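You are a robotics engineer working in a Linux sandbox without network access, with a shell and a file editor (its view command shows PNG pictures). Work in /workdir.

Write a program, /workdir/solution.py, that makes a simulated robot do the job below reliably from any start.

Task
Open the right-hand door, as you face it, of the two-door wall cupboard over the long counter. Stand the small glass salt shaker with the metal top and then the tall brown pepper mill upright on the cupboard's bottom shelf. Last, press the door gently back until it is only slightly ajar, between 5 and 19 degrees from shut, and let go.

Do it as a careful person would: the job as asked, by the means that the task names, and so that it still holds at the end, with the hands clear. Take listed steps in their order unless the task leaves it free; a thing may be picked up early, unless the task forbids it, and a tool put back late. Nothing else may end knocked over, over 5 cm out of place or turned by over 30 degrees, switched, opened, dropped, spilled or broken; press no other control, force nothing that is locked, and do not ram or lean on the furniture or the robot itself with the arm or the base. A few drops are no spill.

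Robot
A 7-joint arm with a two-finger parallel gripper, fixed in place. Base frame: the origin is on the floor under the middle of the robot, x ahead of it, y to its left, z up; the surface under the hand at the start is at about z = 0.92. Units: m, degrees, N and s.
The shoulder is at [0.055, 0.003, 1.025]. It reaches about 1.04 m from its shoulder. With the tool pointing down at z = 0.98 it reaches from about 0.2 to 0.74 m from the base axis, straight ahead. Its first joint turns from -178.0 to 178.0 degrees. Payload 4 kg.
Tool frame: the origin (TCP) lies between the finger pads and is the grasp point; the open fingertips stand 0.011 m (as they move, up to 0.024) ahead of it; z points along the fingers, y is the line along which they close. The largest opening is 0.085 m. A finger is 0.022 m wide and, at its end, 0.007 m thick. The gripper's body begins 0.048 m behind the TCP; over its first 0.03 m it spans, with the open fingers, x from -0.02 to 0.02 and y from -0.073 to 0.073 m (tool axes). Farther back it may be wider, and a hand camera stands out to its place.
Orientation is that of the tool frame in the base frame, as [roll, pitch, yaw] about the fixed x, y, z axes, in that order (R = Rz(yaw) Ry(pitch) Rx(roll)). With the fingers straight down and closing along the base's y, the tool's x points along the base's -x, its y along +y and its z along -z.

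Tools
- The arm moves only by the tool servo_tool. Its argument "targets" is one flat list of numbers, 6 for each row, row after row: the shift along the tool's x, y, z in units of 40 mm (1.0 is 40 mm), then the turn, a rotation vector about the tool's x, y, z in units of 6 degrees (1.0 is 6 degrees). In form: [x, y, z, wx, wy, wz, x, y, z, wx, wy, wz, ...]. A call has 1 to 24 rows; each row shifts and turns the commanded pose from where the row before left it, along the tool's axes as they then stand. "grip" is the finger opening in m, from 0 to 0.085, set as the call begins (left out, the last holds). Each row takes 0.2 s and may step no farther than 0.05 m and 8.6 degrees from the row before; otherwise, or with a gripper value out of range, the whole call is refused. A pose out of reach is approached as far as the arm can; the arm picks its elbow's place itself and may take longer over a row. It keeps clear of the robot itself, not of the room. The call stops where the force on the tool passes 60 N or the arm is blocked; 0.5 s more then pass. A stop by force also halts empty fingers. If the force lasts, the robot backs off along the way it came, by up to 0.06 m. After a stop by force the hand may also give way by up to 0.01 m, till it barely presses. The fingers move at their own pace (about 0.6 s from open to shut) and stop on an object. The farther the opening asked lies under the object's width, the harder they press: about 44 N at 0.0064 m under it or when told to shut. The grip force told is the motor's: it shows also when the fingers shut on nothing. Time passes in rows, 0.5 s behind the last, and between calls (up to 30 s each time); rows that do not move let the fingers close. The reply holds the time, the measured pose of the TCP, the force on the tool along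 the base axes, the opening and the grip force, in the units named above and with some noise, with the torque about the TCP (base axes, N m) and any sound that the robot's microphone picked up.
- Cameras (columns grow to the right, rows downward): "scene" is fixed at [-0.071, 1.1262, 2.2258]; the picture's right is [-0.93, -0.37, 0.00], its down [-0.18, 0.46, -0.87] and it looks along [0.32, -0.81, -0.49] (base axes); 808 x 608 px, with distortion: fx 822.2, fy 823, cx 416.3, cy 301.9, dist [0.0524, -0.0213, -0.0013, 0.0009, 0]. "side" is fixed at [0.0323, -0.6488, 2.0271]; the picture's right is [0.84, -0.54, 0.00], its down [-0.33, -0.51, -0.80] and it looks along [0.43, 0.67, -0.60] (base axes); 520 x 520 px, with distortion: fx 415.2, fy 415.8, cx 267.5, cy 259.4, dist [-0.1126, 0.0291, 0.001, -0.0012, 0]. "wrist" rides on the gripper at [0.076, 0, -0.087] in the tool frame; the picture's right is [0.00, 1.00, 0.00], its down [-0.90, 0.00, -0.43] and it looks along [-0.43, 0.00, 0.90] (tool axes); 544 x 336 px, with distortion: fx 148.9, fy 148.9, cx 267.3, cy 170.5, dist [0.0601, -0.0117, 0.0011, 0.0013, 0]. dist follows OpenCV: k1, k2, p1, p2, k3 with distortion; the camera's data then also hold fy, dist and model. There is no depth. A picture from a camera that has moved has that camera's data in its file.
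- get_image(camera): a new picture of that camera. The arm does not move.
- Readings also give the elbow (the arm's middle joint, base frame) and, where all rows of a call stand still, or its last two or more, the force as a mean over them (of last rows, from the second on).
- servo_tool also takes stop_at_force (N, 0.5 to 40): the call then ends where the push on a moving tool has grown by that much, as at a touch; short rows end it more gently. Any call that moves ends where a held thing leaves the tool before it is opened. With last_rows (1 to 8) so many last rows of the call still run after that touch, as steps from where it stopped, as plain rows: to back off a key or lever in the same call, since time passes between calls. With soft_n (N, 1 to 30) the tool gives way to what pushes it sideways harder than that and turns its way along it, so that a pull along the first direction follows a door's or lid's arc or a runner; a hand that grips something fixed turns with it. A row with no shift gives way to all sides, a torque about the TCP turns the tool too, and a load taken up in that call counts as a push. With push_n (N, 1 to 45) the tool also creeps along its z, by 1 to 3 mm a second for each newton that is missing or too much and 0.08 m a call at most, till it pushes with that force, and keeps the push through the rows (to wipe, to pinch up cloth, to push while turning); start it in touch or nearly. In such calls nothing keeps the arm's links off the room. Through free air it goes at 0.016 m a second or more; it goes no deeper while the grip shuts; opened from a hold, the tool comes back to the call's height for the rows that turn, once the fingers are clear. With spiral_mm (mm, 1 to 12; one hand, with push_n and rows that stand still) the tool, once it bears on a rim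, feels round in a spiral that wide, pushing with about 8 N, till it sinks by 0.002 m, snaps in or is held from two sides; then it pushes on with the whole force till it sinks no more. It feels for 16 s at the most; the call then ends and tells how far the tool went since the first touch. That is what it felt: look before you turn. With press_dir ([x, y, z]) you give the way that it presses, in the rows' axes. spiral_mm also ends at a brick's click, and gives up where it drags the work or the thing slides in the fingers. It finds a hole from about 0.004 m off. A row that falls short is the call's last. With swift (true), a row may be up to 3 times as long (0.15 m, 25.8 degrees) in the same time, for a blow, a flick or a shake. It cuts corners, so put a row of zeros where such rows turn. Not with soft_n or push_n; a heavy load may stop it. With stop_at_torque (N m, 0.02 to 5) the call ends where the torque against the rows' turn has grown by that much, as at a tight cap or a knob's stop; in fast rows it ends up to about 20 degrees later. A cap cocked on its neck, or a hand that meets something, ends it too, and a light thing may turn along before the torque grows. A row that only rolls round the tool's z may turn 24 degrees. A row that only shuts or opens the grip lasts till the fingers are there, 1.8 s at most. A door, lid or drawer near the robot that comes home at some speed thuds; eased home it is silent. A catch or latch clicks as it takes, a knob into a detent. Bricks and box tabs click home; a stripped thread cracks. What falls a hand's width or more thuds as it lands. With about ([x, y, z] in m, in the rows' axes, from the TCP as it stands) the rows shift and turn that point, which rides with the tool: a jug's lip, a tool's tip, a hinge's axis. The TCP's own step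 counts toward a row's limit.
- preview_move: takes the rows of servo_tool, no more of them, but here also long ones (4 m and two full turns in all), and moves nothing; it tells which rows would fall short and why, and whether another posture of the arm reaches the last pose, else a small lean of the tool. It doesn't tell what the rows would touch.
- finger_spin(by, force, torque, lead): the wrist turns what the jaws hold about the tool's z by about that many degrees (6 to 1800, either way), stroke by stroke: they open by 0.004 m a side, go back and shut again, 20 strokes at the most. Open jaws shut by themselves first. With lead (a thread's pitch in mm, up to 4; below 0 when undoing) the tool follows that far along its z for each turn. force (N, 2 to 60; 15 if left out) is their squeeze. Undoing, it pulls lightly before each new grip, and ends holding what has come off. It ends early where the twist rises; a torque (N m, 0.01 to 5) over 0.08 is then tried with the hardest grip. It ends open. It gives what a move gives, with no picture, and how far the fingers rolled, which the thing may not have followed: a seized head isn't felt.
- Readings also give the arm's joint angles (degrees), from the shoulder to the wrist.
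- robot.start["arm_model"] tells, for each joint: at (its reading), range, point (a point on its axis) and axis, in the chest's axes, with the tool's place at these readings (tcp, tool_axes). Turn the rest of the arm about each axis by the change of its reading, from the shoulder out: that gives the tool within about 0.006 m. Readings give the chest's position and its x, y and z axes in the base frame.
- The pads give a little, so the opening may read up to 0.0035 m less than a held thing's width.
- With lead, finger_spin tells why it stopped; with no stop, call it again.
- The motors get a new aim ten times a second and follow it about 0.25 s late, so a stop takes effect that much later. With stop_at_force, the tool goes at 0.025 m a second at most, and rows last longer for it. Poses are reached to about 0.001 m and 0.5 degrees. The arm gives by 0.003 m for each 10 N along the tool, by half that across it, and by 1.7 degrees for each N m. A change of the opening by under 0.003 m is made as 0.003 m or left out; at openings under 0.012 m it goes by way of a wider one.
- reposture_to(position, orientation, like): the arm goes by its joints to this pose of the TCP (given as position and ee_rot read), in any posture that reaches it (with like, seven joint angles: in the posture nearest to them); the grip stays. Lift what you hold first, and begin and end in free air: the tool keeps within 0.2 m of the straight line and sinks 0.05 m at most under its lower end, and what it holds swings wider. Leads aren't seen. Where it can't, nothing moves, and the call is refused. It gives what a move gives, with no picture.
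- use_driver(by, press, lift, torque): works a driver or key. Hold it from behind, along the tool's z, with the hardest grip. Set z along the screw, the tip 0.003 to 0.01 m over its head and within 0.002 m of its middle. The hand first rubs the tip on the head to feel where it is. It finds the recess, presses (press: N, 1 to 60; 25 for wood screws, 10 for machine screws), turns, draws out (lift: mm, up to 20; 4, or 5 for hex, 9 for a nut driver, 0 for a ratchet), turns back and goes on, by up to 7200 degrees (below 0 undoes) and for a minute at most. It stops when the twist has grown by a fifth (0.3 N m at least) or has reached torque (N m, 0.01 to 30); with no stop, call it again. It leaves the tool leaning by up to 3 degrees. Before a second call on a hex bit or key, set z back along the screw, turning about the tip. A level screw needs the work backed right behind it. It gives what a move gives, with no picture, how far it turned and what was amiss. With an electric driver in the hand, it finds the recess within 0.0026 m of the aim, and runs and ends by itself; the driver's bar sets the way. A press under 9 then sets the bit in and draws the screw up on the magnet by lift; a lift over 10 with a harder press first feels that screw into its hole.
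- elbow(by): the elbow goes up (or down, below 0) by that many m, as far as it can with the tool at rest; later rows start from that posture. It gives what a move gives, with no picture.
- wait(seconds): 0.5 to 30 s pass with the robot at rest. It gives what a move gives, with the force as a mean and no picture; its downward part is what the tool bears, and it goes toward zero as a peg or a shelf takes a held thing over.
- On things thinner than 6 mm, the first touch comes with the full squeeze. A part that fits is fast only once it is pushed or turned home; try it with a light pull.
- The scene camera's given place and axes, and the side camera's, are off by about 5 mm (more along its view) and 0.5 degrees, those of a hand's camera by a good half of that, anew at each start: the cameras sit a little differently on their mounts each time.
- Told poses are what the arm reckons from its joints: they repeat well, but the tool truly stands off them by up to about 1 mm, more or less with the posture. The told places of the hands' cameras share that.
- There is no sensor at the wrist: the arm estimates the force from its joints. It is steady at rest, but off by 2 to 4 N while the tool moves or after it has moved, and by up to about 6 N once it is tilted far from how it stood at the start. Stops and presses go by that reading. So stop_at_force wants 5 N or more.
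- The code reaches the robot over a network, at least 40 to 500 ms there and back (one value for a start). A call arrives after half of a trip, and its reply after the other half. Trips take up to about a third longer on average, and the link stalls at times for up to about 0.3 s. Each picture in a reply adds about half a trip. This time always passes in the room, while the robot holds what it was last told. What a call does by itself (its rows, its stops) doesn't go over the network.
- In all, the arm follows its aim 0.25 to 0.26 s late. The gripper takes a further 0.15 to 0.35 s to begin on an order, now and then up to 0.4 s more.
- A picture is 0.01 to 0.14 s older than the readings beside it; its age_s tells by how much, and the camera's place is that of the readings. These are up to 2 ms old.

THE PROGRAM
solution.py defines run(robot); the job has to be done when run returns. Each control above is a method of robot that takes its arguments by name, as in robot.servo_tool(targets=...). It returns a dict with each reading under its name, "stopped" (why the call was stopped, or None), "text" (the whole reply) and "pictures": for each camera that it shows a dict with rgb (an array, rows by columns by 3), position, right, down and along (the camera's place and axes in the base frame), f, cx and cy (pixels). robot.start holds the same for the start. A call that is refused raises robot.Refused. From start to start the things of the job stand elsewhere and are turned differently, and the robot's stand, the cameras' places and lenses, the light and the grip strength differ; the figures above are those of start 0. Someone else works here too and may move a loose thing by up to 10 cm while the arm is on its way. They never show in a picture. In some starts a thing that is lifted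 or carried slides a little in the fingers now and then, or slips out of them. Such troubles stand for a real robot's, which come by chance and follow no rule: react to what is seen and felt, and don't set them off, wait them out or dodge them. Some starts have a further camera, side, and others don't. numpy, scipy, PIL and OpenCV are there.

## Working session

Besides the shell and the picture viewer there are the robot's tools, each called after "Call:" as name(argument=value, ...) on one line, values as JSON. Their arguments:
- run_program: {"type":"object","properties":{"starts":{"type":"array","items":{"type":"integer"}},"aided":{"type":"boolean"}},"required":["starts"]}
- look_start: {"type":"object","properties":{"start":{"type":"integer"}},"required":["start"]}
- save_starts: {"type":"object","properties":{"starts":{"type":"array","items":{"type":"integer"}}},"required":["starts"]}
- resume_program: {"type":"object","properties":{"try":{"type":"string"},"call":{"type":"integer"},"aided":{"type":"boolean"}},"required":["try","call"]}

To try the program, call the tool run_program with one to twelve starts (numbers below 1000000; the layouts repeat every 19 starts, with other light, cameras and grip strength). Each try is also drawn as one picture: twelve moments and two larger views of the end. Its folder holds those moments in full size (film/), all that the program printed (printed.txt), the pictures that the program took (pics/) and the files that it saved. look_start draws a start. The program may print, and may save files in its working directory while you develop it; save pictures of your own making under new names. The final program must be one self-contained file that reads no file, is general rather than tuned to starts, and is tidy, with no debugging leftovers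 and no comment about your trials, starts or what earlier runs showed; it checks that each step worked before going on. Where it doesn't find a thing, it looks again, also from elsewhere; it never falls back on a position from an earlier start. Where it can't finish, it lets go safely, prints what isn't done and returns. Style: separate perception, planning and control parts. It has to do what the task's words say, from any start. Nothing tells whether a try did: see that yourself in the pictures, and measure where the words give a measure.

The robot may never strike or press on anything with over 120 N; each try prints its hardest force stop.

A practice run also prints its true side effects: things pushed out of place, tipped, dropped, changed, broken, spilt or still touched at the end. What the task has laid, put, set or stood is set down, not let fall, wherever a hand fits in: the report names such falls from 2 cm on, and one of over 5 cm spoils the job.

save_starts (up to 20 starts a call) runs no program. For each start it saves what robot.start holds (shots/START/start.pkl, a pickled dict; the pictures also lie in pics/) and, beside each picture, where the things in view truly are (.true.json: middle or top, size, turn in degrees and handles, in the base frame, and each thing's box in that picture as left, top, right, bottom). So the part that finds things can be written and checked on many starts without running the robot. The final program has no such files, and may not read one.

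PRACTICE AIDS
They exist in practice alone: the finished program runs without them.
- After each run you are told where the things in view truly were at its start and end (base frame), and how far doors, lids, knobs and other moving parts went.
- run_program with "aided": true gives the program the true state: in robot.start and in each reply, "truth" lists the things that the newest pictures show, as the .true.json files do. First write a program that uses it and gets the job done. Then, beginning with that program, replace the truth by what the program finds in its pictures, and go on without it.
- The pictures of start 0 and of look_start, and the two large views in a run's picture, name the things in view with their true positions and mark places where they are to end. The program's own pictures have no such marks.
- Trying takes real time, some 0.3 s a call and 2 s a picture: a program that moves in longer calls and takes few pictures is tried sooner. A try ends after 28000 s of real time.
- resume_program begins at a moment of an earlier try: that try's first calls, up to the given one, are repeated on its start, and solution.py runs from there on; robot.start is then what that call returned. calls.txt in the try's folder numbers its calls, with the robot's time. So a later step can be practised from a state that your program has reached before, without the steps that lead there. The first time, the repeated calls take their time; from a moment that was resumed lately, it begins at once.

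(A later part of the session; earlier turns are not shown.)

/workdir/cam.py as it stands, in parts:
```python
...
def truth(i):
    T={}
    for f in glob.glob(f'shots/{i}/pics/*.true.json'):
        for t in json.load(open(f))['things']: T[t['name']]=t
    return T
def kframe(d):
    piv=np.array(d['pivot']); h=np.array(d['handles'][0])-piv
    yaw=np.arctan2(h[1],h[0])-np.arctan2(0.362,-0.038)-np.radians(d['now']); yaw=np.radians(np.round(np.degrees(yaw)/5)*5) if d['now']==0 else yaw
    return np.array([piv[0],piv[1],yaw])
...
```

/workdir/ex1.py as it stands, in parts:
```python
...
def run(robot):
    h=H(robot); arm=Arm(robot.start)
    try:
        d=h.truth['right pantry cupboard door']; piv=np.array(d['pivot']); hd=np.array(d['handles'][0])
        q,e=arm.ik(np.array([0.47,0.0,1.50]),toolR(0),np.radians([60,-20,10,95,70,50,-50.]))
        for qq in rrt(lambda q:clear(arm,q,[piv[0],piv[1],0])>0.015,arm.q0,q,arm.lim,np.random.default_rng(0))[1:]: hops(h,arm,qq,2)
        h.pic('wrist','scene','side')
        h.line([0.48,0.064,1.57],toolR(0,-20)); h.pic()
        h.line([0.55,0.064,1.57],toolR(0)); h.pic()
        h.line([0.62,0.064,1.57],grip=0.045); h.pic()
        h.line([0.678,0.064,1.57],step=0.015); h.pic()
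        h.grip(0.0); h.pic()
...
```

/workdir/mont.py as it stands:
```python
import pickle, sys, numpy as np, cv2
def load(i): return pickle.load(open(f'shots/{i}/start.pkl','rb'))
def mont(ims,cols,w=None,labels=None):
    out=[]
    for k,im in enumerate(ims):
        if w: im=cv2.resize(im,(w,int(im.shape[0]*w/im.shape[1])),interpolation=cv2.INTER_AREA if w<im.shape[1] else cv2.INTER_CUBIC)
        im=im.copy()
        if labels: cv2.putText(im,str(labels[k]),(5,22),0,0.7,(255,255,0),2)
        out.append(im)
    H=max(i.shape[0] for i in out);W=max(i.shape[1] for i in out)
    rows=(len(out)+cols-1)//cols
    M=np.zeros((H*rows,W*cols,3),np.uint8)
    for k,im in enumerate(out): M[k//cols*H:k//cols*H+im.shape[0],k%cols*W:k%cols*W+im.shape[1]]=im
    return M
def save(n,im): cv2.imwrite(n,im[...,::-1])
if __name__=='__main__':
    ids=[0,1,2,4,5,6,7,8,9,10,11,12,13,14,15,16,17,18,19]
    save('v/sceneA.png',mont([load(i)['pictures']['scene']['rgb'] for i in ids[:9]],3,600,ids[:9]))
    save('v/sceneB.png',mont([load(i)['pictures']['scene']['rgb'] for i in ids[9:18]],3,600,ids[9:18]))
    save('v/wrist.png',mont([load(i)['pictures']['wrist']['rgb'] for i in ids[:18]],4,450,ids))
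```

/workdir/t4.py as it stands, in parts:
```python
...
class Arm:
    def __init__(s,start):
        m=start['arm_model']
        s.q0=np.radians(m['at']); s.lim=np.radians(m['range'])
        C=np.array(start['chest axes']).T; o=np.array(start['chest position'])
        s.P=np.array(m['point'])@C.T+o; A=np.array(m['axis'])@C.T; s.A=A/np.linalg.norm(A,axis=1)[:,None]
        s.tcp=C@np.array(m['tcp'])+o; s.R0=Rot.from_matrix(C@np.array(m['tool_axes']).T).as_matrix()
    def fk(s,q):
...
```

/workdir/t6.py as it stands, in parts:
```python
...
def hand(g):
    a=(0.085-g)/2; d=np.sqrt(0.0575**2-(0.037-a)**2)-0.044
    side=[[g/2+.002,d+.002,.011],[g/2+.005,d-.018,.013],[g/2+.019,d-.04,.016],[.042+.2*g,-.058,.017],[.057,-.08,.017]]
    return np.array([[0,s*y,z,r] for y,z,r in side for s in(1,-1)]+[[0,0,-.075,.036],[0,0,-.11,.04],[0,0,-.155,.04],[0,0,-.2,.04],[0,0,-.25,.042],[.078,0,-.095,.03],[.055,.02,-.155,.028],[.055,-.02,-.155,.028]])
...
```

View /workdir/v/a.png

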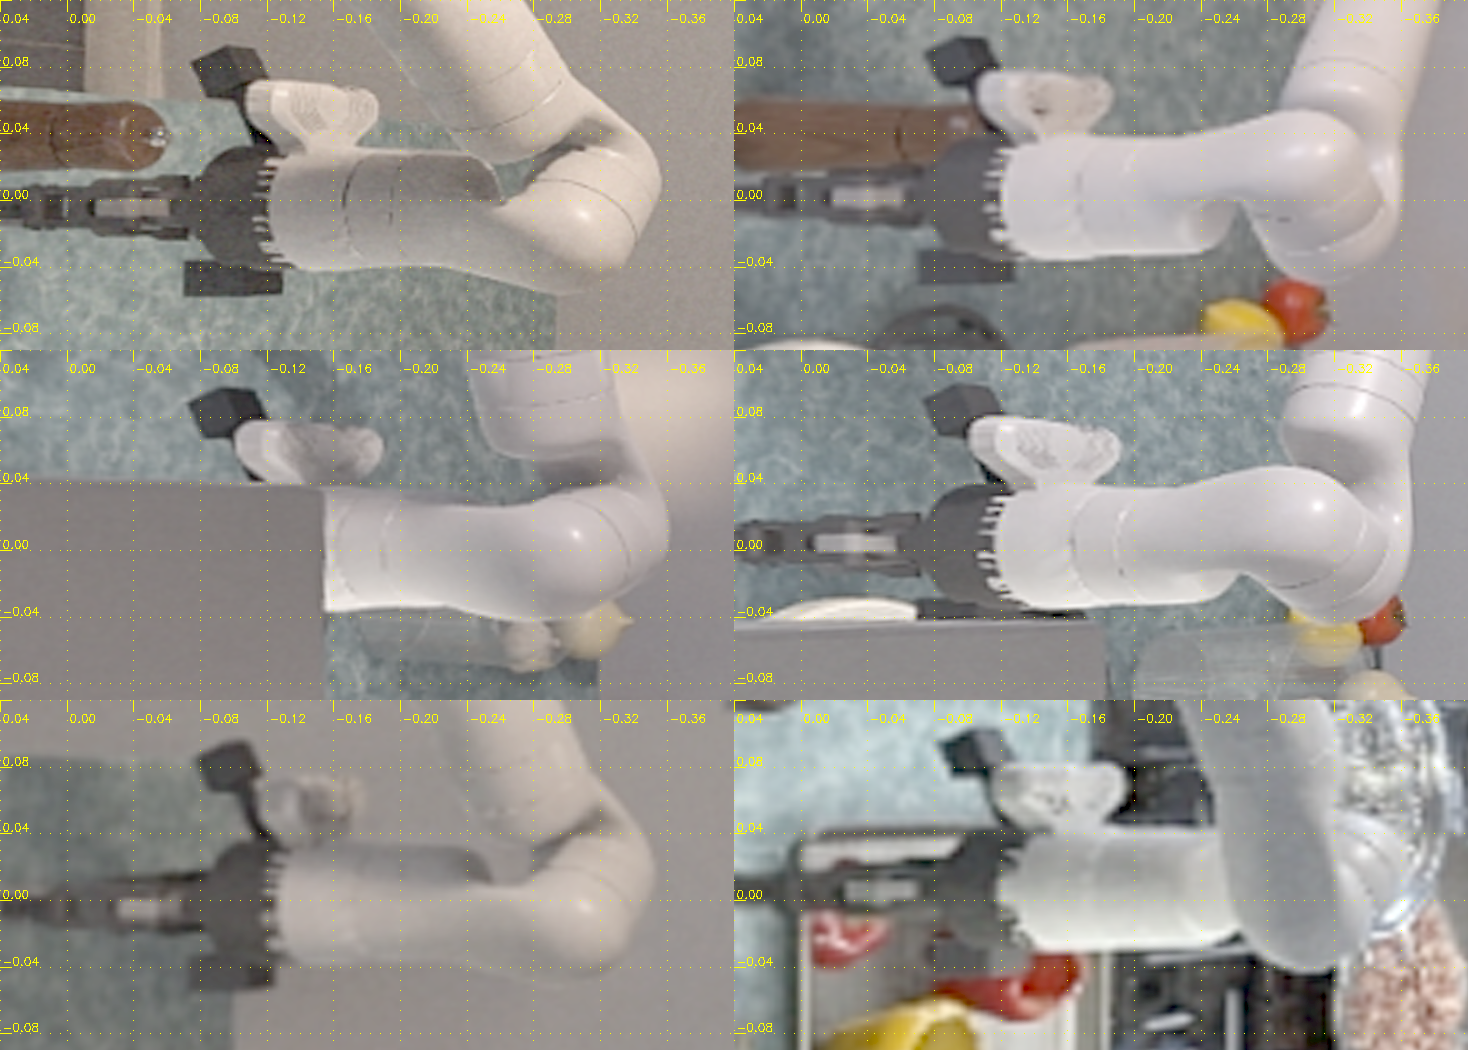

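```bash
mkdir -p /workdir/src; cd /workdir; cat > src/a_shapes.py <<'E'
"""Put the salt shaker and the pepper mill away in the wall cupboard and leave its door ajar.

The file has five parts: the shapes of things, perception, planning, control and the job itself.
Lengths are in metres and angles in radians. A pose is [x, y, z, yaw, dip] in the base frame: the
hand with its camera on top and its fingers closing level, heading along yaw and pointing dip below
the horizontal. The kitchen frame has its origin on the floor under the right door's hinge, x into
the cupboard and y along the shut doors; where it lies is found from the pictures.
"""
import warnings
from dataclasses import dataclass, field, replace

import cv2
import numpy as np
from scipy import ndimage, optimize, sparse, spatial
from scipy.spatial.transform import Rotation

DEG = np.pi / 180


class Trouble(Exception):
    """A step could not be done."""


# ======================================================================================
# Shapes
# ======================================================================================

COUNTER_Z = 0.92
COUNTER_FRONT = -0.438
COUNTER_ENDS = (-0.65, 0.87)
CLUTTER_FRONT = -0.14           # behind this line the counter holds the cooking things
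SHELF_Z = 1.478
DOOR_WIDTH, DOOR_THICKNESS = 0.397, 0.018
DOOR_BOTTOM, DOOR_TOP = 1.46, 2.178
CUPBOARD_WIDTH = 0.797
HANDLE_XY = (-0.038, 0.362)     # axis of the upright bar, on the shut door
HANDLE_ENDS = (1.49, 1.65)
HANDLE_RADIUS = 0.006

FULL_GAP = 0.085


@dataclass(frozen=True)
class Item:
    """A round thing to put away."""
    name: str
    height: float
    radius: float
    grip_height: float
    grip_width: float
    dips: tuple                 # dips of the hand that suit it, the best first
    hover: float                # height over the shelf at which it is carried in


SALT = Item("salt shaker", 0.088, 0.021, 0.054, 0.040, (14 * DEG, 7 * DEG, 24 * DEG), 0.025)
PEPPER = Item("pepper mill", 0.180, 0.028, 0.085, 0.046, (6 * DEG, -2 * DEG, 14 * DEG), 0.018)


def turned(points, angle):
    """Points turned about the z axis."""
    x, y, z = np.moveaxis(np.asarray(points, float), -1, 0)
    c, s = np.cos(angle), np.sin(angle)
    return np.stack(np.broadcast_arrays(c * x - s * y, s * x + c * y, z), -1)


def vectors(*parts):
    """Numbers and arrays joined along a new last axis."""
    return np.stack(np.broadcast_arrays(*parts), -1).astype(float)


@dataclass(frozen=True)
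class Kitchen:
    """Where the kitchen frame lies in the base frame."""
    x: float
    y: float
    yaw: float

    def to_base(self, points):
        return turned(points, self.yaw) + [self.x, self.y, 0.0]

    def from_base(self, points):
        return turned(np.asarray(points, float) - [self.x, self.y, 0.0], -self.yaw)

    def pose(self, points, yaw, dip):
        """The hand pose at a kitchen point, with a heading in the kitchen frame."""
        return vectors(*np.moveaxis(self.to_base(points), -1, 0), yaw + self.yaw, dip)


def pose_axes(poses):
    """The tool's x, y and z axes as the columns of a matrix."""
    yaw, dip = poses[..., 3], poses[..., 4]
    ahead = vectors(np.cos(yaw) * np.cos(dip), np.sin(yaw) * np.cos(dip), -np.sin(dip))
    across = vectors(np.sin(yaw), -np.cos(yaw), 0.0)
    return np.stack([np.cross(across, ahead), across, ahead], -1)


def shifted(poses, back=0.0, up=0.0):
    """Poses drawn back level along their heading, and raised."""
    yaw = poses[..., 3]
    return poses + vectors(-back * np.cos(yaw), -back * np.sin(yaw), up, 0.0, 0.0)


@dataclass(frozen=True)
class Hand:
    """The fingers' opening and what they hold."""
    gap: float = FULL_GAP
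    item: Item = None
    dip: float = 0.0            # dip at which the item stands upright
    drop: float = 0.0           # how far its foot lies below the TCP


@dataclass(frozen=True)
class Room:
    """What is known of the surroundings."""
    kitchen: Kitchen
    door: float = 0.0
    feet: dict = field(default_factory=dict)    # Item -> middle of its foot, base frame

    def with_item(self, item, foot):
        return replace(self, feet={**self.feet, item: np.asarray(foot, float)})

    def without(self, item):
        return replace(self, feet={i: f for i, f in self.feet.items() if i != item})

E
cat > src/c_planning.py <<'E'

# ======================================================================================
# Planning
# ======================================================================================

class Arm:
    """Kinematics of the arm, for many postures at once."""

    def __init__(self, start):
        model = start["arm_model"]
        chest, origin = np.array(start["chest axes"]), np.array(start["chest position"])
        self.rest = np.radians(model["at"])
        self.limits = np.radians(model["range"])
        self.points = np.array(model["point"]) @ chest + origin
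        self.axes = np.array(model["axis"]) @ chest
        self.axes /= np.linalg.norm(self.axes, axis=1, keepdims=True)
        self.tcp = np.array(model["tcp"]) @ chest + origin
        self.tool = Rotation.from_matrix((np.array(model["tool_axes"]) @ chest).T).as_matrix()
        self.skew = np.cross(np.eye(3), self.axes[:, None])

    def forward(self, q):
        """The TCP, the tool's axes, and a point on and the direction of each joint's axis."""
        turn = np.broadcast_to(np.eye(3), q.shape[:-1] + (3, 3))
        shift = np.zeros(q.shape[:-1] + (3,))
        points, axes = [], []
        for j, skew in enumerate(self.skew):
            points.append(turn @ self.points[j] + shift)
            axes.append(turn @ self.axes[j])
            angle = (q[..., j] - self.rest[j])[..., None, None]
            turn = turn @ (np.eye(3) + np.sin(angle) * skew + (1 - np.cos(angle)) * (skew @ skew))
            shift = points[j] - turn @ self.points[j]
        return turn @ self.tcp + shift, turn @ self.tool, np.stack(points, -2), np.stack(axes, -2)

    def solve(self, q, poses, steps):
        """Reach the poses with the least joint motion, as the servo does.

        Returns the postures, the error left, and how far each posture is from a singular one.
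        """
        wanted = pose_axes(poses)
        for step in range(steps + 1):
            tcp, tool, points, axes = self.forward(q)
            twist = Rotation.from_matrix(wanted @ tool.swapaxes(1, 2)).as_rotvec()
            error = np.hstack([poses[:, :3] - tcp, twist])
            rates = np.concatenate([np.cross(axes, tcp[:, None] - points), axes], -1)
            gram = rates.swapaxes(1, 2) @ rates + 1e-5 * np.eye(6)
            if step < steps:
                change = (rates @ np.linalg.solve(gram, error[..., None]))[..., 0]
                change /= np.maximum(1.0, np.abs(change).max(1, keepdims=True) / 0.6)
                q = np.clip(q + change, *self.limits.T)
        return q, np.linalg.norm(error, axis=1), np.sqrt(np.linalg.eigvalsh(gram)[:, 0])

    def slack(self, q):
        """The smallest distance of a joint from the end of its range."""
        return np.minimum(q - self.limits[:, 0], self.limits[:, 1] - q).min(-1)


def box_distance(points, low, high):
    x, y, z = (np.maximum(np.maximum(low[k] - points[..., k], points[..., k] - high[k]), 0)
               for k in range(3))
    return np.sqrt(x * x + y * y + z * z)


def rod_distance(points, start, end):
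    along, offset = np.subtract(end, start), points - start
    share = np.clip((offset * along).sum(-1) / (along * along).sum(-1), 0, 1)
    return np.linalg.norm(offset - share[..., None] * along, axis=-1)


def pillar_distance(points, foot, radius, height):
    x, y, z = np.moveaxis(points - foot, -1, 0)
    return np.hypot(np.maximum(np.hypot(x, y) - radius, 0), np.maximum(np.maximum(-z, z - height), 0))


class Clearance:
    """Distances of the arm, the hand and its load, all taken as balls, from their surroundings."""

    ARM_BALLS, FINGER_BALLS = 11, 6
    FURNITURE = (                                                       # boxes, kitchen frame
        ((COUNTER_FRONT, -0.70, 0.0), (0.4, 0.9, COUNTER_Z)),           # counter
        ((0.14, -0.90, 0.0), (0.4, 0.9, 1.22)),                         # bottles at the wall
        ((-0.50, 0.86, 0.0), (0.4, 2.0, 1.15)),                         # cooker and pans
        ((-0.20, 0.85, 1.55), (0.4, 2.0, 2.5)),                         # cooker hood
        ((0.26, -2.0, 0.0), (0.4, 2.0, 2.5)),                           # wall and its rail
        ((-2.0, -2.0, 0.0), (0.4, -0.80, 2.5)),                         # end wall
        ((DOOR_THICKNESS, 0.0, DOOR_BOTTOM), (0.4, 0.4, SHELF_Z)),      # bottom shelf
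        ((0.0, 0.0, DOOR_BOTTOM), (0.4, 0.028, 2.5)),                   # side and hinges
        ((0.03, 0.0, 1.694), (0.4, 0.4, 2.5)),                          # upper shelves
        ((0.0, 0.4, DOOR_BOTTOM), (0.4, CUPBOARD_WIDTH, 2.5)),          # left half
        ((-0.045, 0.428, 1.485), (0.0, 0.442, 1.655)))                  # left handle
    DOOR = (((0.0, 0.0, DOOR_BOTTOM), (DOOR_THICKNESS, DOOR_WIDTH, DOOR_TOP)),
            ((-0.045, 0.355, 1.485), (0.0, 0.369, 1.655)))
    STAND = (((-0.05, 0.16, 0.7), (-0.05, 0.16, 1.5), 0.032),           # rods, base frame: mast
             ((-0.02, 0.11, 1.545), (-0.02, 0.21, 1.545), 0.078))       # head on the mast

    def __init__(self, arm, room, hand):
        self.arm, self.room = arm, room
        self.hand_balls = self._hand_balls(hand)
        arm_radii = [0.058, 0.056, 0.058, 0.06, 0.06, 0.058, 0.052, 0.05, 0.05, 0.048, 0.048]
        self.radii = np.r_[arm_radii, self.hand_balls[:, 3]]

    @staticmethod
    def _hand_balls(hand):
        """Rows of x, y, z in the tool frame and the radius, the fingers first."""
        half = hand.gap / 2
        advance = np.sqrt(0.0575 ** 2 - (half - 0.0055) ** 2) - 0.044
        finger = [(half + 0.002, advance + 0.002, 0.011), (half + 0.004, advance - 0.018, 0.012),
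                  (half + 0.017, advance - 0.040, 0.015), (0.04 + 0.4 * half, -0.058, 0.016),
                  (0.056, -0.08, 0.016)]
        balls = [(0.0, side * y, z, r) for y, z, r in finger for side in (1, -1)]
        balls += [(0.0, 0.0, -0.08, 0.035), (0.0, 0.0, -0.12, 0.039), (0.0, 0.0, -0.165, 0.039),
                  (0.0, 0.0, -0.21, 0.04), (0.0, 0.0, -0.255, 0.05), (-0.035, 0.0, -0.1, 0.023),
                  (0.076, 0.0, -0.095, 0.026), (0.055, 0.025, -0.148, 0.027),
                  (0.055, -0.025, -0.148, 0.027)]
        if hand.item:
            up, r = np.array([np.cos(hand.dip), 0.0, -np.sin(hand.dip)]), hand.item.radius
            balls += [(*(h - hand.drop) * up, r) for h in np.linspace(r, hand.item.height - r, 5)]
        return np.array(balls)

    def __call__(self, q, door=None):
        """The clearance of each ball. With door angles given, the fingers may touch the door."""
        tcp, tool, points, axes = self.arm.forward(q)
        shoulder, elbow, wrist = points[:, 1:2], points[:, 3:4], points[:, 5:6]
        both = np.array([[1.0], [-1.0]])
        balls = np.concatenate([
            shoulder + np.array([[0.3], [0.55], [0.8]]) * (elbow - shoulder),
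            elbow + 0.025 * both * axes[:, 3:4],
            elbow + np.array([[0.22], [0.42], [0.62], [0.8]]) * (wrist - elbow),
            wrist + 0.022 * both * axes[:, 5:6],
            tcp[:, None] + self.hand_balls[:, :3] @ tool.swapaxes(1, 2)], 1)
        local = self.room.kitchen.from_base(balls)
        gaps = [box_distance(local, *box) for box in self._boxes()]
        gaps += [rod_distance(balls, start, end) - radius for start, end, radius in self.STAND]
        gaps += [pillar_distance(balls, foot, item.radius, item.height)
                 for item, foot in self.room.feet.items()]
        on_door = turned(local, -self.room.door if door is None else -door[:, None])
        to_door = np.minimum(*(box_distance(on_door, *box) for box in self.DOOR))
        if door is not None:
            to_door[:, self.ARM_BALLS:self.ARM_BALLS + self.FINGER_BALLS] = np.inf
        to_self = np.minimum(rod_distance(balls, shoulder, elbow),
                             rod_distance(balls, shoulder, shoulder - [0.0, 0.0, 0.4])) - 0.06
        to_self[:, :8] = np.inf
        return np.minimum.reduce(gaps + [to_door, to_self]) - self.radii

    def _boxes(self):
        on_counter = [self.room.kitchen.from_base(foot)[0] for foot in self.room.feet.values()
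                      if foot[2] < SHELF_Z - 0.1]
        front = max([CLUTTER_FRONT] + [x + 0.055 for x in on_counter])
        return self.FURNITURE + (((front, -0.9, 0.0), (0.4, 0.9, 1.075)),)


@dataclass
class Option:
    """One way to do a manoeuvre."""
    cost: float
    choice: np.ndarray
    first: np.ndarray           # posture at its beginning
    last: np.ndarray            # and at its end


class Manoeuvre:
    """A family of tool paths for the servo, one for each choice of values within bounds."""
    bounds = ()

    def path(self, choice):
        """The poses, with the steps along the last axis but one."""
        raise NotImplementedError

    def doors(self, choice):
        """The door's angle at each step, where the hand works the door."""
        return None

    def dislike(self, choice):
        """The cost of a choice as such."""
        return 0.0

    def stages(self, room):
        """The room and the hand at each step."""
        raise NotImplementedError


def steps_between(first, last, count):
    """count evenly spaced poses after first, up to last."""
    share = np.arange(1, count + 1)[:, None] / count
    return first[..., None, :] + share * (last - first)[..., None, :]


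class Pull(Manoeuvre):
    """Take the handle, swing the door, and draw back. The hand swivels on the round bar.

    Chosen are the door's final angle, the hand's heading against the door at first and at last,
    and its dip.
    """
    GAP, RELEASE_GAP, HEIGHT = 0.05, 0.032, 1.55
    APPROACH, ARC = 4, 20

    def __init__(self, room, final_angles):
        self.kitchen, self.door = room.kitchen, room.door
        self.bounds = (final_angles, (-25 * DEG, 20 * DEG), (-68 * DEG, 20 * DEG), (-35 * DEG, 0.0))

    def doors(self, choice):
        share = np.r_[np.zeros(self.APPROACH), np.linspace(0, 1, self.ARC + 1), np.ones(3)]
        return self.door + share * (choice[..., :1] - self.door)

    def path(self, choice):
        door = self.doors(choice)
        share = (door - self.door) / (choice[..., :1] - self.door)
        heading = door + choice[..., 1:2] + share * (choice[..., 2:3] - choice[..., 1:2])
        poses = self.kitchen.pose(turned([*HANDLE_XY, self.HEIGHT], door), heading, choice[..., 3:4])
        back = np.r_[np.linspace(0.13, 0, self.APPROACH + 1), np.zeros(self.ARC), 0.03, 0.06, 0.09]
        return shifted(poses, back)

    def dislike(self, choice):
        final, first, last, dip = choice.T
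        return (4.0 * (self.bounds[0][1] - final) + 3.0 * first ** 2 + 0.5 * (dip + 15 * DEG) ** 2
                + 12.0 * np.maximum(-last - 45 * DEG, 0) ** 2)

    def stages(self, room):
        return ([(room, Hand(self.GAP))] * (self.APPROACH + 1) + [(room, Hand(0.012))] * (self.ARC - 1)
                + [(room, Hand(self.RELEASE_GAP))] * 4)


class Press(Manoeuvre):
    """Press the door towards shut with the closed fingertips on its bottom rail, and draw back.

    Chosen are the distance from the hinge, the hand's heading against the door at first and at
    last, and its dip.
    """
    HEIGHT, STAND_OFF = 1.495, 0.07
    APPROACH, ARC = 2, 20
    bounds = ((0.22, 0.29), (-50 * DEG, 30 * DEG), (-35 * DEG, 35 * DEG), (-50 * DEG, -5 * DEG))

    def __init__(self, room, final):
        self.kitchen, self.door, self.final = room.kitchen, room.door, final

    def doors(self, choice):
        angles = np.r_[[self.door] * self.APPROACH, np.linspace(self.door, self.final, self.ARC + 1),
                       [self.final] * 2]
        return np.broadcast_to(angles, choice.shape[:-1] + angles.shape)

    def path(self, choice):
        door, dip = self.doors(choice), choice[..., 3:4]
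        share = (door - self.door) / (self.final - self.door)
        slant = choice[..., 1:2] + share * (choice[..., 2:3] - choice[..., 1:2])
        tip = ((0.024 * np.cos(dip) + 0.011 * np.abs(np.sin(dip))) * np.cos(slant)
               + 0.007 * np.abs(np.sin(slant)))
        off = self.STAND_OFF * np.r_[1.0, 0.5, np.zeros(self.ARC + 1), 0.6, 1.2]
        on_door = vectors(-tip - off, choice[..., :1], self.HEIGHT + 0.02 * np.sin(dip))
        return self.kitchen.pose(turned(on_door, door), door + slant, dip)

    def dislike(self, choice):
        radius, first, last, dip = choice.T
        return 5.0 * (0.29 - radius) + 1.0 * first ** 2 + 3.0 * last ** 2 + (dip + 25 * DEG) ** 2

    def stages(self, room):
        return [(room, Hand(0.0))] * (self.APPROACH + self.ARC + 3)


class Pick(Manoeuvre):
    """Come at a standing item from the side, grip it and lift it. Chosen is the heading."""
    LOOK, NEAR, GRIP = 0, 3, 5
    bounds = ((-170 * DEG, 170 * DEG),)

    def __init__(self, item, foot, dip):
        self.item, self.foot, self.dip = item, foot, dip
        self.hand = Hand(item.grip_width, item, dip, item.grip_height)

    def path(self, choice):
        grip = vectors(*(self.foot + [0.0, 0.0, self.item.grip_height]), choice[..., :1], self.dip)
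        back = np.array([0.12, 0.10, 0.08, 0.06, 0.03, 0.0, 0.0, 0.0, 0.0])
        up = np.array([0.05, 0.03, 0.015, 0.005, 0.0, 0.0, 0.04, 0.08, 0.12])
        return shifted(grip, back, up)

    def stages(self, room):
        return ([(room, Hand())] * (self.NEAR + 1) + [(room.without(self.item), Hand())] * 2
                + [(room.without(self.item), self.hand)] * 3)


class Place(Manoeuvre):
    """Carry the held item in over the shelf, set it down and draw back.

    Chosen are its place in the kitchen frame, and the heading.
    """
    OVER, DOWN = 5, 6

    def __init__(self, room, hand, lane):
        self.kitchen, self.hand = room.kitchen, hand
        self.gap = min(FULL_GAP, 2 * hand.item.radius + 0.024)
        self.bounds = ((0.048 + hand.item.radius, 0.12), lane, (-40 * DEG, 40 * DEG))

    def foot(self, choice):
        return self.kitchen.to_base(vectors(choice[..., 0], choice[..., 1], SHELF_Z))

    def path(self, choice):
        x, y, heading = choice[..., :1], choice[..., 1:2], choice[..., 2:3]
        down = self.kitchen.pose(vectors(x, y, SHELF_Z + self.hand.drop), heading, self.hand.dip)
        back = np.r_[np.linspace(1, 0, self.OVER + 1), 0.0, 0.25, 0.5, 0.75, 1.0]
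        up = np.r_[np.ones(self.OVER + 1), 0.0, 0.2, 0.4, 0.6, 0.8]
        return shifted(down, back * (x + 0.07) / np.cos(heading), up * self.hand.item.hover)

    def dislike(self, choice):
        return 20.0 * np.maximum(0.10 - choice[:, 0], 0) + 0.5 * choice[:, 2] ** 2

    def stages(self, room):
        return [(room, self.hand)] * (self.OVER + 1) + [(room, Hand(self.gap))] * 5


class Planner:
    """Chooses manoeuvres and the routes between them."""

    JOINT_WEIGHTS = np.array([1.0, 1.2, 0.7, 1.0, 0.5, 0.7, 0.35])
    LEAST_GAP, GOOD_GAP = 0.006, 0.035
    LEAST_SLACK, MOST_TILT = 5 * DEG, 22 * DEG

    def __init__(self, arm):
        self.arm = arm
        self.random = np.random.default_rng(0)
        self.roadmap = self._spread_postures(16000)

    def _any_postures(self, count):
        return self.random.uniform(*self.arm.limits.T, (count, 7))

    def _spread_postures(self, count):
        """Postures with the hand about level, all over the space before the robot."""
        radius, bearing, height, swing, dip = self.random.uniform(
            (0.2, -1.9, 1.05, -2.2, -0.5), (0.8, 1.9, 1.7, 2.2, 0.6), (count, 5)).T
        poses = vectors(radius * np.cos(bearing), radius * np.sin(bearing), height, bearing + swing, dip)
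        q, error, _ = self.arm.solve(self._any_postures(count), poses, 20)
        return q[(error < 0.02) & (self.arm.slack(q) > self.LEAST_SLACK)]

    def rehearse(self, manoeuvre, room, choices, seeds, begin=0):
        """Follow each choice's path from its seed posture; the cost is infinite where that fails."""
        paths, doors = manoeuvre.path(choices), manoeuvre.doors(choices)
        first, _, _ = self.arm.solve(seeds, paths[:, begin], 20)
        q, worst = first.copy(), np.zeros(len(seeds))
        alive = np.arange(len(seeds))
        total = np.zeros(len(seeds))
        for step, stage in list(enumerate(manoeuvre.stages(room)))[begin:]:
            moved, error, ease = self.arm.solve(q[alive], paths[alive, step], 3)
            gaps = Clearance(self.arm, *stage)(moved, None if doors is None else doors[alive, step])
            slack, jump = self.arm.slack(moved), np.abs(moved - q[alive]).max(1)
            strain = (((np.maximum(self.GOOD_GAP - gaps, 0) / 0.02) ** 3).sum(1)
                      + (np.maximum(20 * DEG - slack, 0) / (10 * DEG)) ** 2
                      + (np.maximum(0.08 - ease, 0) / 0.03) ** 2)
            q[alive] = moved
            total[alive] += strain / paths.shape[1]
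            worst[alive] = np.maximum(worst[alive], strain)
            alive = alive[(error < 0.001) & (gaps.min(1) > self.LEAST_GAP) & (jump < 25 * DEG)
                          & (slack > self.LEAST_SLACK) & (ease > 0.02)]
            if not len(alive):
                break
        cost = np.full(len(seeds), np.inf)
        cost[alive] = (0.5 * worst + total + manoeuvre.dislike(choices))[alive]
        return cost, first, q

    def options(self, manoeuvre, room, near, count=2500):
        """Good ways to do a manoeuvre, in unlike postures, the best first."""
        low, high = np.array(manoeuvre.bounds).T
        choices, seeds = self.random.uniform(low, high, (count, len(low))), self._any_postures(count)
        seeds[:count // 10] = near
        found = []
        for spread in (0.2, 0.1, 0.05):
            cost, first, last = self.rehearse(manoeuvre, room, choices, seeds)
            cost += 0.25 * np.linalg.norm((first - near) * self.JOINT_WEIGHTS, axis=1)
            found += [Option(*row) for row in zip(cost, choices, first, last) if np.isfinite(row[0])]
            found = self._unlike(found)
            if not found:
                choices, seeds = self.random.uniform(low, high, choices.shape), self._any_postures(count)
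                continue
            parents = self.random.choice(found, count // 3)
            choices = np.array([option.choice for option in parents])
            choices = np.clip(self.random.normal(choices, spread * (high - low)), low, high)
            seeds = self.random.normal([option.first for option in parents], 2 * spread)
            count = len(seeds) * 3
        return found

    @staticmethod
    def _unlike(options, most=12):
        kept = []
        for option in sorted(options, key=lambda option: option.cost):
            if all(np.abs(option.first - other.first).max() > 1.0 for other in kept):
                kept.append(option)
                if len(kept) == most:
                    break
        return kept

    def route(self, room, hand, start, options, barred=()):
        """A clear way in joint space to the beginning of the option that is best with its way.

        Returns that option and the postures on the way, or None. A held item stays about upright.
        """
        ends = np.array([start] + [option.first for option in options])
        is_free = self._freedom(room, hand, ends, barred)
        around = np.repeat(ends, [600] + [60] * len(options), 0)
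        around += self.random.normal(size=around.shape) * self.random.uniform(0.1, 0.7, (len(around), 1))
        spare = np.vstack([around, self.roadmap])
        nodes = np.vstack([ends, spare[is_free(spare)]])
        graph = self._neighbour_graph(nodes, len(ends))
        checked = set()
        for _ in range(1500):
            lengths, before = sparse.csgraph.dijkstra(graph, indices=0, return_predecessors=True)
            totals = 0.5 * lengths[1:len(ends)] + [option.cost for option in options]
            if not np.isfinite(totals.min()):
                break
            chain = [1 + int(totals.argmin())]
            while chain[0] != 0:
                chain.insert(0, int(before[chain[0]]))
            fresh = [edge for edge in zip(chain, chain[1:]) if edge not in checked]
            blocked = [(a, b) for a, b in fresh if not is_free(joint_line(nodes[a], nodes[b])).all()]
            if not blocked:
                return options[chain[-1] - 1], self._straightened(list(nodes[chain]), is_free)
            checked.update(fresh)
            for a, b in blocked:
                graph[a, b] = graph[b, a] = np.inf
        return None

    def _freedom(self, room, hand, ends, barred):
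        """A test for postures on a route; close to its ends, less room than usual is asked."""
        clearance = Clearance(self.arm, room, hand)
        end_gaps = clearance(ends)
        least_slack = min(self.LEAST_SLACK, self.arm.slack(ends[0]) - 0.001)
        up = np.array([np.cos(hand.dip), 0.0, -np.sin(hand.dip)])

        def is_free(q):
            away = np.linalg.norm(q[:, None] - ends, axis=2)
            asked = np.minimum(end_gaps[away.argmin(1)] - 0.004 + 0.02 * away.min(1)[:, None], self.GOOD_GAP)
            free = (clearance(q) > asked).all(1) & (self.arm.slack(q) > least_slack)
            for posture in barred:
                free &= np.linalg.norm(q - posture, axis=1) > 0.2
            if hand.item:
                free &= self.arm.forward(q)[1][:, 2] @ up > np.cos(self.MOST_TILT)
            return free
        return is_free

    def _neighbour_graph(self, nodes, end_count):
        """Each node is joined to its nearest ones, the ends also to many more and to the start."""
        places = nodes * self.JOINT_WEIGHTS
        tree = spatial.cKDTree(places)
        pairs = [(np.zeros(end_count, int), np.arange(end_count))]
        for count, neighbours in ((len(nodes), 14), (end_count, 120)):
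            nearest = tree.query(places[:count], min(neighbours, len(nodes)))[1].reshape(count, -1)
            pairs.append((np.repeat(np.arange(count), nearest.shape[1]), nearest.ravel()))
        a, b = np.hstack(pairs)
        a, b = np.unique([np.r_[a, b], np.r_[b, a]], axis=1)
        lengths = np.linalg.norm(places[a] - places[b], axis=1) + 0.05
        return sparse.csr_matrix((lengths, (a, b)), (len(nodes), len(nodes)))

    def _straightened(self, way, is_free):
        """The way with its corners cut, and as few of them left as will do."""
        for _ in range(60):
            if len(way) < 3:
                break
            i, j = np.sort(self.random.choice(len(way) - 1, 2, replace=False))
            a, b = (way[k] + self.random.random() * (way[k + 1] - way[k]) for k in (i, j))
            if is_free(joint_line(a, b)).all():
                way = way[:i + 1] + [a, b] + way[j + 1:]
        kept = [0]
        while kept[-1] < len(way) - 1:
            i = kept[-1]
            kept.append(next((j for j in range(len(way) - 1, i + 1, -1)
                              if is_free(joint_line(way[i], way[j])).all()), i + 1))
        return [way[k] for k in kept]


def joint_line(first, last):
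    return np.linspace(first, last, 2 + int(np.abs(last - first).max() / 0.03))

E
cat > t8.py <<'E'
import sys,time
exec(open('src/a_shapes.py').read()+open('src/c_planning.py').read())
from cam import load,truth,kframe
np.set_printoptions(precision=3,suppress=True,linewidth=200)
def show(tag,pl,room,hand,q,man,opts,t0):
    t1=time.time()
    r=pl.route(room,hand,q,opts) if opts else None
    if r is None: print('  ',tag,'FAIL',len(opts)); return None
    o,way=r; ch=np.array([c if abs(b[1])<0.4 and b[1]>0.1 and not(isinstance(man,Pull)) and b[0]>0 else np.degrees(c) for c,b in zip(o.choice,man.bounds)])
    L=sum(np.abs(a-b).max() for a,b in zip(way,way[1:]))
    print('  ',tag,'cost %.1f (best %.1f)'%(o.cost,opts[0].cost),ch.round(2),'q',np.degrees(o.first).round(0),'way',len(way)-1,'%.0f'%np.degrees(L),'t %.1f %.1f'%(t1-t0,time.time()-t1)); return o
for i in map(int,sys.argv[1:]):
    s=load(i);T=truth(i);K=Kitchen(*kframe(T['right pantry cupboard door']));t0=time.time()
    arm=Arm(s);pl=Planner(arm);print(i,K.from_base([.06,0,0]),len(pl.roadmap),time.time()-t0)
    room=Room(K,0.,{it:np.array(T[it.name]['centre'][:2]+[.92]) for it in(SALT,PEPPER)}); q=arm.rest
    t0=time.time();m=Pull(room,(70*DEG,100*DEG)); o=show('pull',pl,room,Hand(),q,m,pl.options(m,room,q),t0)
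    if not o: continue
    q=o.last; room=replace(room,door=o.choice[0])
    for it in (SALT,PEPPER):
        for dip in it.dips:
            t0=time.time();m=Pick(it,room.feet[it],dip); o=show('pick %d'%round(dip/DEG),pl,room,Hand(),q,m,pl.options(m,room,q),t0)
            if not o: continue
            t0=time.time();m2=Place(room,m.hand,(0.19,0.32) if it is SALT else (0.09,0.32)); o2=show('place',pl,room.without(it),m.hand,o.last,m2,pl.options(m2,room.without(it),o.last),t0)
            if o2: q=o2.last; room=room.with_item(it,m2.foot(o2.choice)); break
    t0=time.time();m=Press(room,12*DEG); o=show('press',pl,room,Hand(0.),q,m,pl.options(m,room,q),t0)
E
export OMP_NUM_THREADS=1; (python3 t8.py 0 5 9 13 > /tmp/o1 2>&1 & python3 t8.py 12 16 18 14 > /tmp/o2 2>&1; wait); cat /tmp/o1 /tmp/o2
```

```text
0 [-0.658  0.298  0.   ] 3062 1.0409984588623047
   pull cost 3.1 (best 1.6) [ 93.92  15.18 -43.55 -33.74] q [-114.  -37.  -55.  108. -153.   77.   94.] way 1 230 t 1.6 0.3
   pick 14 cost 0.6 (best 0.6) [66.03] q [-85.  59. -45.  78. -30.  90. 120.] way 2 69 t 0.5 0.2
   place FAIL 0
   pick 7 cost 2.2 (best 2.2) [66.94] q [-79.  59. -32.  77. -41.  99. 128.] way 2 77 t 0.5 0.2
   place cost 1.3 (best 1.1) [0.08 0.28 0.28] q [ -67.   19. -101.   60.   54.   45.  -27.] way 4 153 t 0.9 0.4
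   pick 6 cost 0.5 (best 0.5) [59.43] q [-117.   68.  -66.   86.  -16.   97.  111.] way 3 144 t 0.6 0.4
   place FAIL 0
   pick -2 cost 0.5 (best 0.5) [43.41] q [-130.   64.  -58.  103.  -27.   87.  124.] way 4 150 t 0.6 0.2
   place cost 1.8 (best 1.8) [0.09 0.17 1.1 ] q [-85.  17. -89.  62.   4.  25.  13.] way 3 110 t 0.8 0.3
   press cost 0.8 (best 0.8) [  0.29 -23.57   0.78 -50.  ] q [ -67.   84. -152.   31.   -0.   82.   47.] way 5 110 t 1.2 0.7
5 [-0.558 -0.002  0.   ] 3061 1.2219538688659668
   pull FAIL 3
9 [-0.608  0.548  0.   ] 3064 1.1458368301391602
   pull cost 2.9 (best 2.9) [ 72.36  17.27 -50.62 -30.47] q [  57.  -26.   88.   94. -105.   55.  119.] way 1 115 t 2.1 0.1
   pick 14 cost 0.2 (best 0.2) [22.98] q [ 49. -65. 129.  68. -23.  97. 114.] way 1 50 t 0.6 0.1
   place FAIL 0
   pick 7 cost 0.2 (best 0.2) [21.37] q [ 47. -68. 129.  70. -27.  97. 116.] way 1 52 t 0.7 0.1
   place cost 1.5 (best 1.4) [ 0.07  0.29 -7.28] q [ 77. -21.  78.  59.  13.  41.   9.] way 3 112 t 0.9 0.5
   pick 6 cost 0.4 (best 0.4) [-1.05] q [ 54. -72. 114.  68. -27.  63. 103.] way 5 115 t 0.8 0.2
   place FAIL 0
   pick -2 cost 0.5 (best 0.5) [-2.26] q [ 52. -76. 114.  72. -33.  62. 111.] way 4 116 t 0.9 0.2
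   place cost 2.9 (best 2.9) [  0.08   0.17 -22.23] q [ 77. -15.  92.  63.  15.  24.   1.] way 6 132 t 0.8 0.6
   press cost 1.5 (best 1.4) [  0.28 -38.4   -7.37 -50.  ] q [  89.  -69.  108.   29.  104.  -87. -102.] way 3 148 t 1.3 0.4
13 [-0.625  0.406  0.   ] 3059 1.1544570922851562
   pull FAIL 12
12 [-0.658 -0.102  0.   ] 3063 1.0565974712371826
   pull cost 1.2 (best 1.2) [ 97.86  16.74   6.64 -18.82] q [ 16.  23. -66.  74. 129.  61. -94.] way 1 180 t 1.7 0.1
   pick 14 cost 0.7 (best 0.7) [104.02] q [-33.  64. -76. 115. 148. -29. -68.] way 4 112 t 0.5 0.3
   place FAIL 0
   pick 7 cost 2.3 (best 1.2) [104.1] q [-32.  65. -69. 116. 132. -34. -48.] way 4 97 t 0.5 0.3
   place FAIL 0
   pick 24 cost 0.4 (best 0.4) [103.98] q [-31.  50. -70. 113. 146. -34. -73.] way 4 107 t 0.6 0.3
   place FAIL 0
   pick 6 cost 1.0 (best 1.0) [-16.23] q [ 71.  36. -16. 120. -98. -97.  23.] way 5 306 t 0.5 0.2
   place FAIL 0
   pick -2 cost 1.2 (best 1.2) [-13.12] q [  76.   41.  -11.  125.  -95. -101.   14.] way 5 304 t 0.5 0.3
   place cost 3.1 (best 3.0) [0.08 0.14 4.48] q [  52.    8.   21.   58. -128.  -35.  131.] way 4 104 t 0.7 0.2
   press cost 0.9 (best 0.9) [  0.29   6.4    2.24 -18.95] q [ -58.   63. -108.   50.  -35.   92.   57.] way 3 172 t 1.8 0.3
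16 [-0.508  0.048  0.   ] 3060 1.0922861099243164
   pull cost 1.1 (best 1.1) [100.    20.    -4.73 -25.36] q [ 89. -18.  16. 109. -54. -59.  71.] way 1 156 t 1.6 0.1
   pick 14 cost 1.3 (best 1.0) [-102.92] q [  70.   40.   28.  108. -158. -101.   30.] way 6 270 t 0.5 0.8
   place cost 1.3 (best 1.3) [  0.07   0.21 -11.27] q [  29.    7.  -40.   48. -103.  -88.  129.] way 3 98 t 0.8 0.4
   pick 6 FAIL 8
   pick -2 cost 0.9 (best 0.9) [39.94] q [ 21. -81.  99. 106.  -8.  95. 101.] way 3 278 t 0.6 0.5
   place cost 4.6 (best 4.0) [ 0.08  0.11 -4.6 ] q [ 68. -18.  15.  80.  80.  59. -59.] way 3 170 t 0.7 0.5
   press cost 0.6 (best 0.6) [  0.27  -5.91   2.59 -23.15] q [105. -78.  34.  58. -10.  87.  33.] way 4 166 t 2.1 0.5
18 [-0.675  0.356  0.   ] 3063 1.0780670642852783
   pull FAIL 11
14 [-0.558  0.198  0.   ] 3059 1.0684013366699219
   pull FAIL 10
```

```bash
cd /workdir; cat > t9.py <<'E'
import sys,time
exec(open('src/a_shapes.py').read()+open('src/c_planning.py').read())
from cam import load,truth,kframe
np.set_printoptions(precision=3,suppress=True,linewidth=200)
for i in [0,1,5,8,13,14,18]:
    s=load(i);T=truth(i);K=Kitchen(*kframe(T['right pantry cupboard door']))
    arm=Arm(s);room=Room(K,0.,{it:np.array(T[it.name]['centre'][:2]+[.92]) for it in(SALT,PEPPER)}); q=arm.rest
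    print(i,np.degrees(q),Clearance(arm,room,Hand())(q[None]))
E
python3 t9.py
```

```text
0 [-119.16  -25.25  -73.68   89.8   -24.42   97.04 -136.11] [[0.08  0.079 0.086 0.096 0.058 0.115 0.159 0.207 0.142 0.208 0.207 0.132 0.054 0.138 0.062 0.155 0.069 0.16  0.084 0.171 0.104 0.112 0.14  0.179 0.205 0.199 0.15  0.129 0.155 0.162]]
1 [   1.5    17.92   25.91   70.97   -7.73   92.8  -157.07] [[0.133 0.157 0.16  0.132 0.132 0.195 0.259 0.296 0.142 0.178 0.199 0.017 0.07  0.036 0.079 0.054 0.099 0.071 0.108 0.093 0.124 0.08  0.114 0.158 0.202 0.197 0.109 0.13  0.162 0.172]]
5 [-123.85  -34.3   -65.88   89.89  -31.97  103.33 -125.91] [[0.057 0.096 0.121 0.157 0.111 0.159 0.19  0.224 0.142 0.183 0.206 0.107 0.107 0.115 0.116 0.122 0.127 0.131 0.138 0.145 0.155 0.133 0.157 0.192 0.196 0.193 0.147 0.112 0.145 0.173]]
8 [ -56.86   35.66 -110.79   89.98   33.88  101.95  129.69] [[0.168 0.169 0.194 0.254 0.219 0.24  0.254 0.257 0.142 0.202 0.182 0.108 0.108 0.117 0.117 0.127 0.127 0.139 0.139 0.155 0.155 0.136 0.165 0.192 0.196 0.193 0.147 0.14  0.178 0.144]]
13 [-117.37  -28.12  -71.19   89.91  -26.87   98.87 -135.85] [[0.077 0.077 0.087 0.106 0.066 0.122 0.163 0.207 0.142 0.208 0.207 0.025 0.023 0.042 0.04  0.064 0.062 0.078 0.077 0.098 0.097 0.074 0.11  0.155 0.199 0.197 0.106 0.118 0.152 0.158]]
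14 [-111.07  -27.12  -71.89   89.88  -25.97   98.21 -142.69] [[0.071 0.064 0.069 0.085 0.049 0.105 0.15  0.196 0.142 0.184 0.207 0.106 0.106 0.115 0.11  0.126 0.11  0.138 0.121 0.154 0.137 0.135 0.164 0.202 0.203 0.198 0.146 0.141 0.152 0.174]]
18 [-111.85  -26.55  -72.42   89.9   -25.56   97.79 -142.26] [[0.072 0.066 0.07  0.085 0.048 0.105 0.15  0.197 0.142 0.208 0.207 0.1   0.143 0.106 0.148 0.111 0.161 0.121 0.166 0.136 0.177 0.131 0.156 0.192 0.204 0.198 0.138 0.144 0.153 0.177]]
```

```bash
cd /workdir; python3 - <<'E'
s=open('src/c_planning.py').read()
a=s.index("        around = np.repeat(ends"); b=s.index("        checked = set()")
s=s[:a]+'''        around = np.repeat(ends, [600] + [40] * len(options), 0)
        around += self.random.normal(size=around.shape) * self.random.uniform(0.1, 0.6, (len(around), 1))
        towards = self.random.choice(np.vstack([self.roadmap[:30], ends[1:]]), 1500) - start
        between = self.random.normal(start + self.random.random((1500, 1)) * towards, 0.45)
        groups = [ends] + [group[is_free(group)] for group in (around, between, self.roadmap)]
        nodes, graph = np.vstack(groups), self._neighbour_graph(groups)
'''+s[b:]
a=s.index("    def _neighbour_graph"); b=s.index("    def _straightened")
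s=s[:a]+'''    def _neighbour_graph(self, groups):
        """Each node is joined to its nearest ones in every group; the first group holds the ends."""
        places = np.vstack(groups) * self.JOINT_WEIGHTS
        firsts = np.cumsum([0] + [len(group) for group in groups])
        pairs = [(np.zeros(firsts[1], int), np.arange(firsts[1]))]
        for begin, end in zip(firsts[1:], firsts[2:]):
            tree = spatial.cKDTree(places[begin:end])
            for count, neighbours in ((max(end, firsts[-2]), 10), (firsts[1], 60)):
                nearest = tree.query(places[:count], range(1, 1 + min(neighbours, end - begin)))[1]
                pairs.append((np.repeat(np.arange(count), nearest.shape[1]), begin + nearest.ravel()))
        a, b = np.hstack(pairs)
        a, b = np.unique([np.r_[a, b], np.r_[b, a]], axis=1)
        lengths = np.linalg.norm(places[a] - places[b], axis=1) + 0.05
        return sparse.csr_matrix((lengths, (a, b)), (len(places), len(places)))

'''+s[b:]
s=s.replace("""        up = np.r_[np.ones(self.OVER + 1), 0.0, 0.2, 0.4, 0.6, 0.8]""","""        up = np.r_[np.ones(self.OVER), 0.7, 0.0, 0.2, 0.4, 0.6, 0.8]""")
s=s.replace("""        return 20.0 * np.maximum(0.10 - choice[:, 0], 0) + 0.5 * choice[:, 2] ** 2""","""        x, y, heading = choice.T
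        leave_room = 10.0 * (self.bounds[1][1] - y) if self.hand.item is SALT else 0.0
        return 30.0 * np.maximum(0.10 - x, 0) + 0.5 * heading ** 2 + leave_room""")
s=s.replace("4.0 * (self.bounds[0][1] - final) + 3.0 * first ** 2 + 0.5 * (dip + 15 * DEG) ** 2\n                + 12.0 * np.maximum(-last - 45 * DEG, 0) ** 2)","3.0 * (self.bounds[0][1] - final) + 12.0 * np.maximum(88 * DEG - final, 0) + 3.0 * first ** 2\n                + 0.5 * (dip + 15 * DEG) ** 2 + 8.0 * np.maximum(-last - 45 * DEG, 0) ** 2)")
s=s.replace("(-35 * DEG, 0.0))","(-40 * DEG, 0.0))")
open('src/c_planning.py','w').write(s)
s=open('src/a_shapes.py').read()
s=s.replace("(14 * DEG, 7 * DEG, 24 * DEG), 0.025","(14 * DEG, 8 * DEG, 3 * DEG), 0.022").replace("0.021, 0.054","0.021, 0.058").replace("(6 * DEG, -2 * DEG, 14 * DEG)","(8 * DEG, 2 * DEG, -3 * DEG)")
open('src/a_shapes.py','w').write(s)
E
export OMP_NUM_THREADS=1; (python3 t8.py 5 9 13  > /tmp/o1 2>&1 & python3 t8.py 12 18 14 > /tmp/o2 2>&1; wait); cat /tmp/o1 /tmp/o2
```

```text
5 [-0.558 -0.002  0.   ] 3061 1.0244777202606201
   pull FAIL 3
9 [-0.608  0.548  0.   ] 3064 0.9088952541351318
   pull cost 5.0 (best 4.9) [ 81.76  19.51 -66.57 -33.57] q [ 70. -49.  69.  94. -91.  29. 129.] way 1 102 t 1.7 0.2
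   pick 14 cost 0.3 (best 0.3) [25.27] q [ 46. -74. 109.  64.  -7.  97. 101.] way 1 42 t 0.5 0.2
   place FAIL 0
   pick 8 cost 0.3 (best 0.3) [23.86] q [ 46. -73. 117.  66. -17.  97. 107.] way 1 45 t 0.5 0.2
   place cost 2.6 (best 2.5) [ 0.08  0.29 -7.33] q [ 81. -23.  75.  57.  24.  44.   3.] way 2 101 t 0.7 0.2
   pick 8 cost 0.4 (best 0.4) [-1.02] q [ 53. -72. 112.  68. -22.  63. 100.] way 3 95 t 0.6 0.2
   place FAIL 0
   pick 2 cost 0.4 (best 0.4) [-0.77] q [ 53. -76. 111.  68. -26.  63. 104.] way 4 99 t 0.6 0.3
   place cost 6.3 (best 6.3) [  0.08   0.18 -21.49] q [  14.   30.  119.   58.   76.  -70. -136.] way 4 282 t 0.6 1.4
   press FAIL 0
13 [-0.625  0.406  0.   ] 3059 0.9361839294433594
   pull FAIL 12
12 [-0.658 -0.102  0.   ] 3063 1.045219898223877
   pull cost 1.6 (best 1.2) [ 98.22  14.92 -51.57 -20.45] q [  49.   15.  -13.   74.  119.   50. -106.] way 1 144 t 1.6 0.2
   pick 14 cost 0.8 (best 0.7) [99.28] q [141. -63. 101. 125. 139. -21. -61.] way 3 91 t 0.5 0.3
   place FAIL 0
   pick 8 cost 1.5 (best 0.9) [100.15] q [141. -69. 102. 125. 136. -22. -52.] way 5 116 t 0.5 0.3
   place FAIL 0
   pick 3 FAIL 2
   pick 8 cost 0.7 (best 0.7) [-22.83] q [  83.   36.    3.  111.   73.   89. -148.] way 6 250 t 0.5 1.3
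   place FAIL 0
   pick 2 cost 0.8 (best 0.8) [-28.67] q [  88.   44.   12.  104.   69.   91. -146.] way 6 200 t 0.5 1.6
   place FAIL 0
   pick -3 cost 1.3 (best 1.2) [-29.36] q [  89.   48.   14.  103.   70.   94. -148.] way 6 190 t 0.5 1.1
   place cost 2.9 (best 2.8) [0.08 0.15 4.13] q [ 56.   9.  24.  59.  55.  35. -52.] way 3 91 t 0.7 0.2
   press cost 0.9 (best 0.8) [  0.29  10.85   0.72 -36.62] q [ -62.   59.  -87.   69.  112.  -93. -103.] way 3 176 t 1.5 1.0
18 [-0.675  0.356  0.   ] 3063 0.9531395435333252
   pull FAIL 12
14 [-0.558  0.198  0.   ] 3059 0.966386079788208
   pull FAIL 10
```

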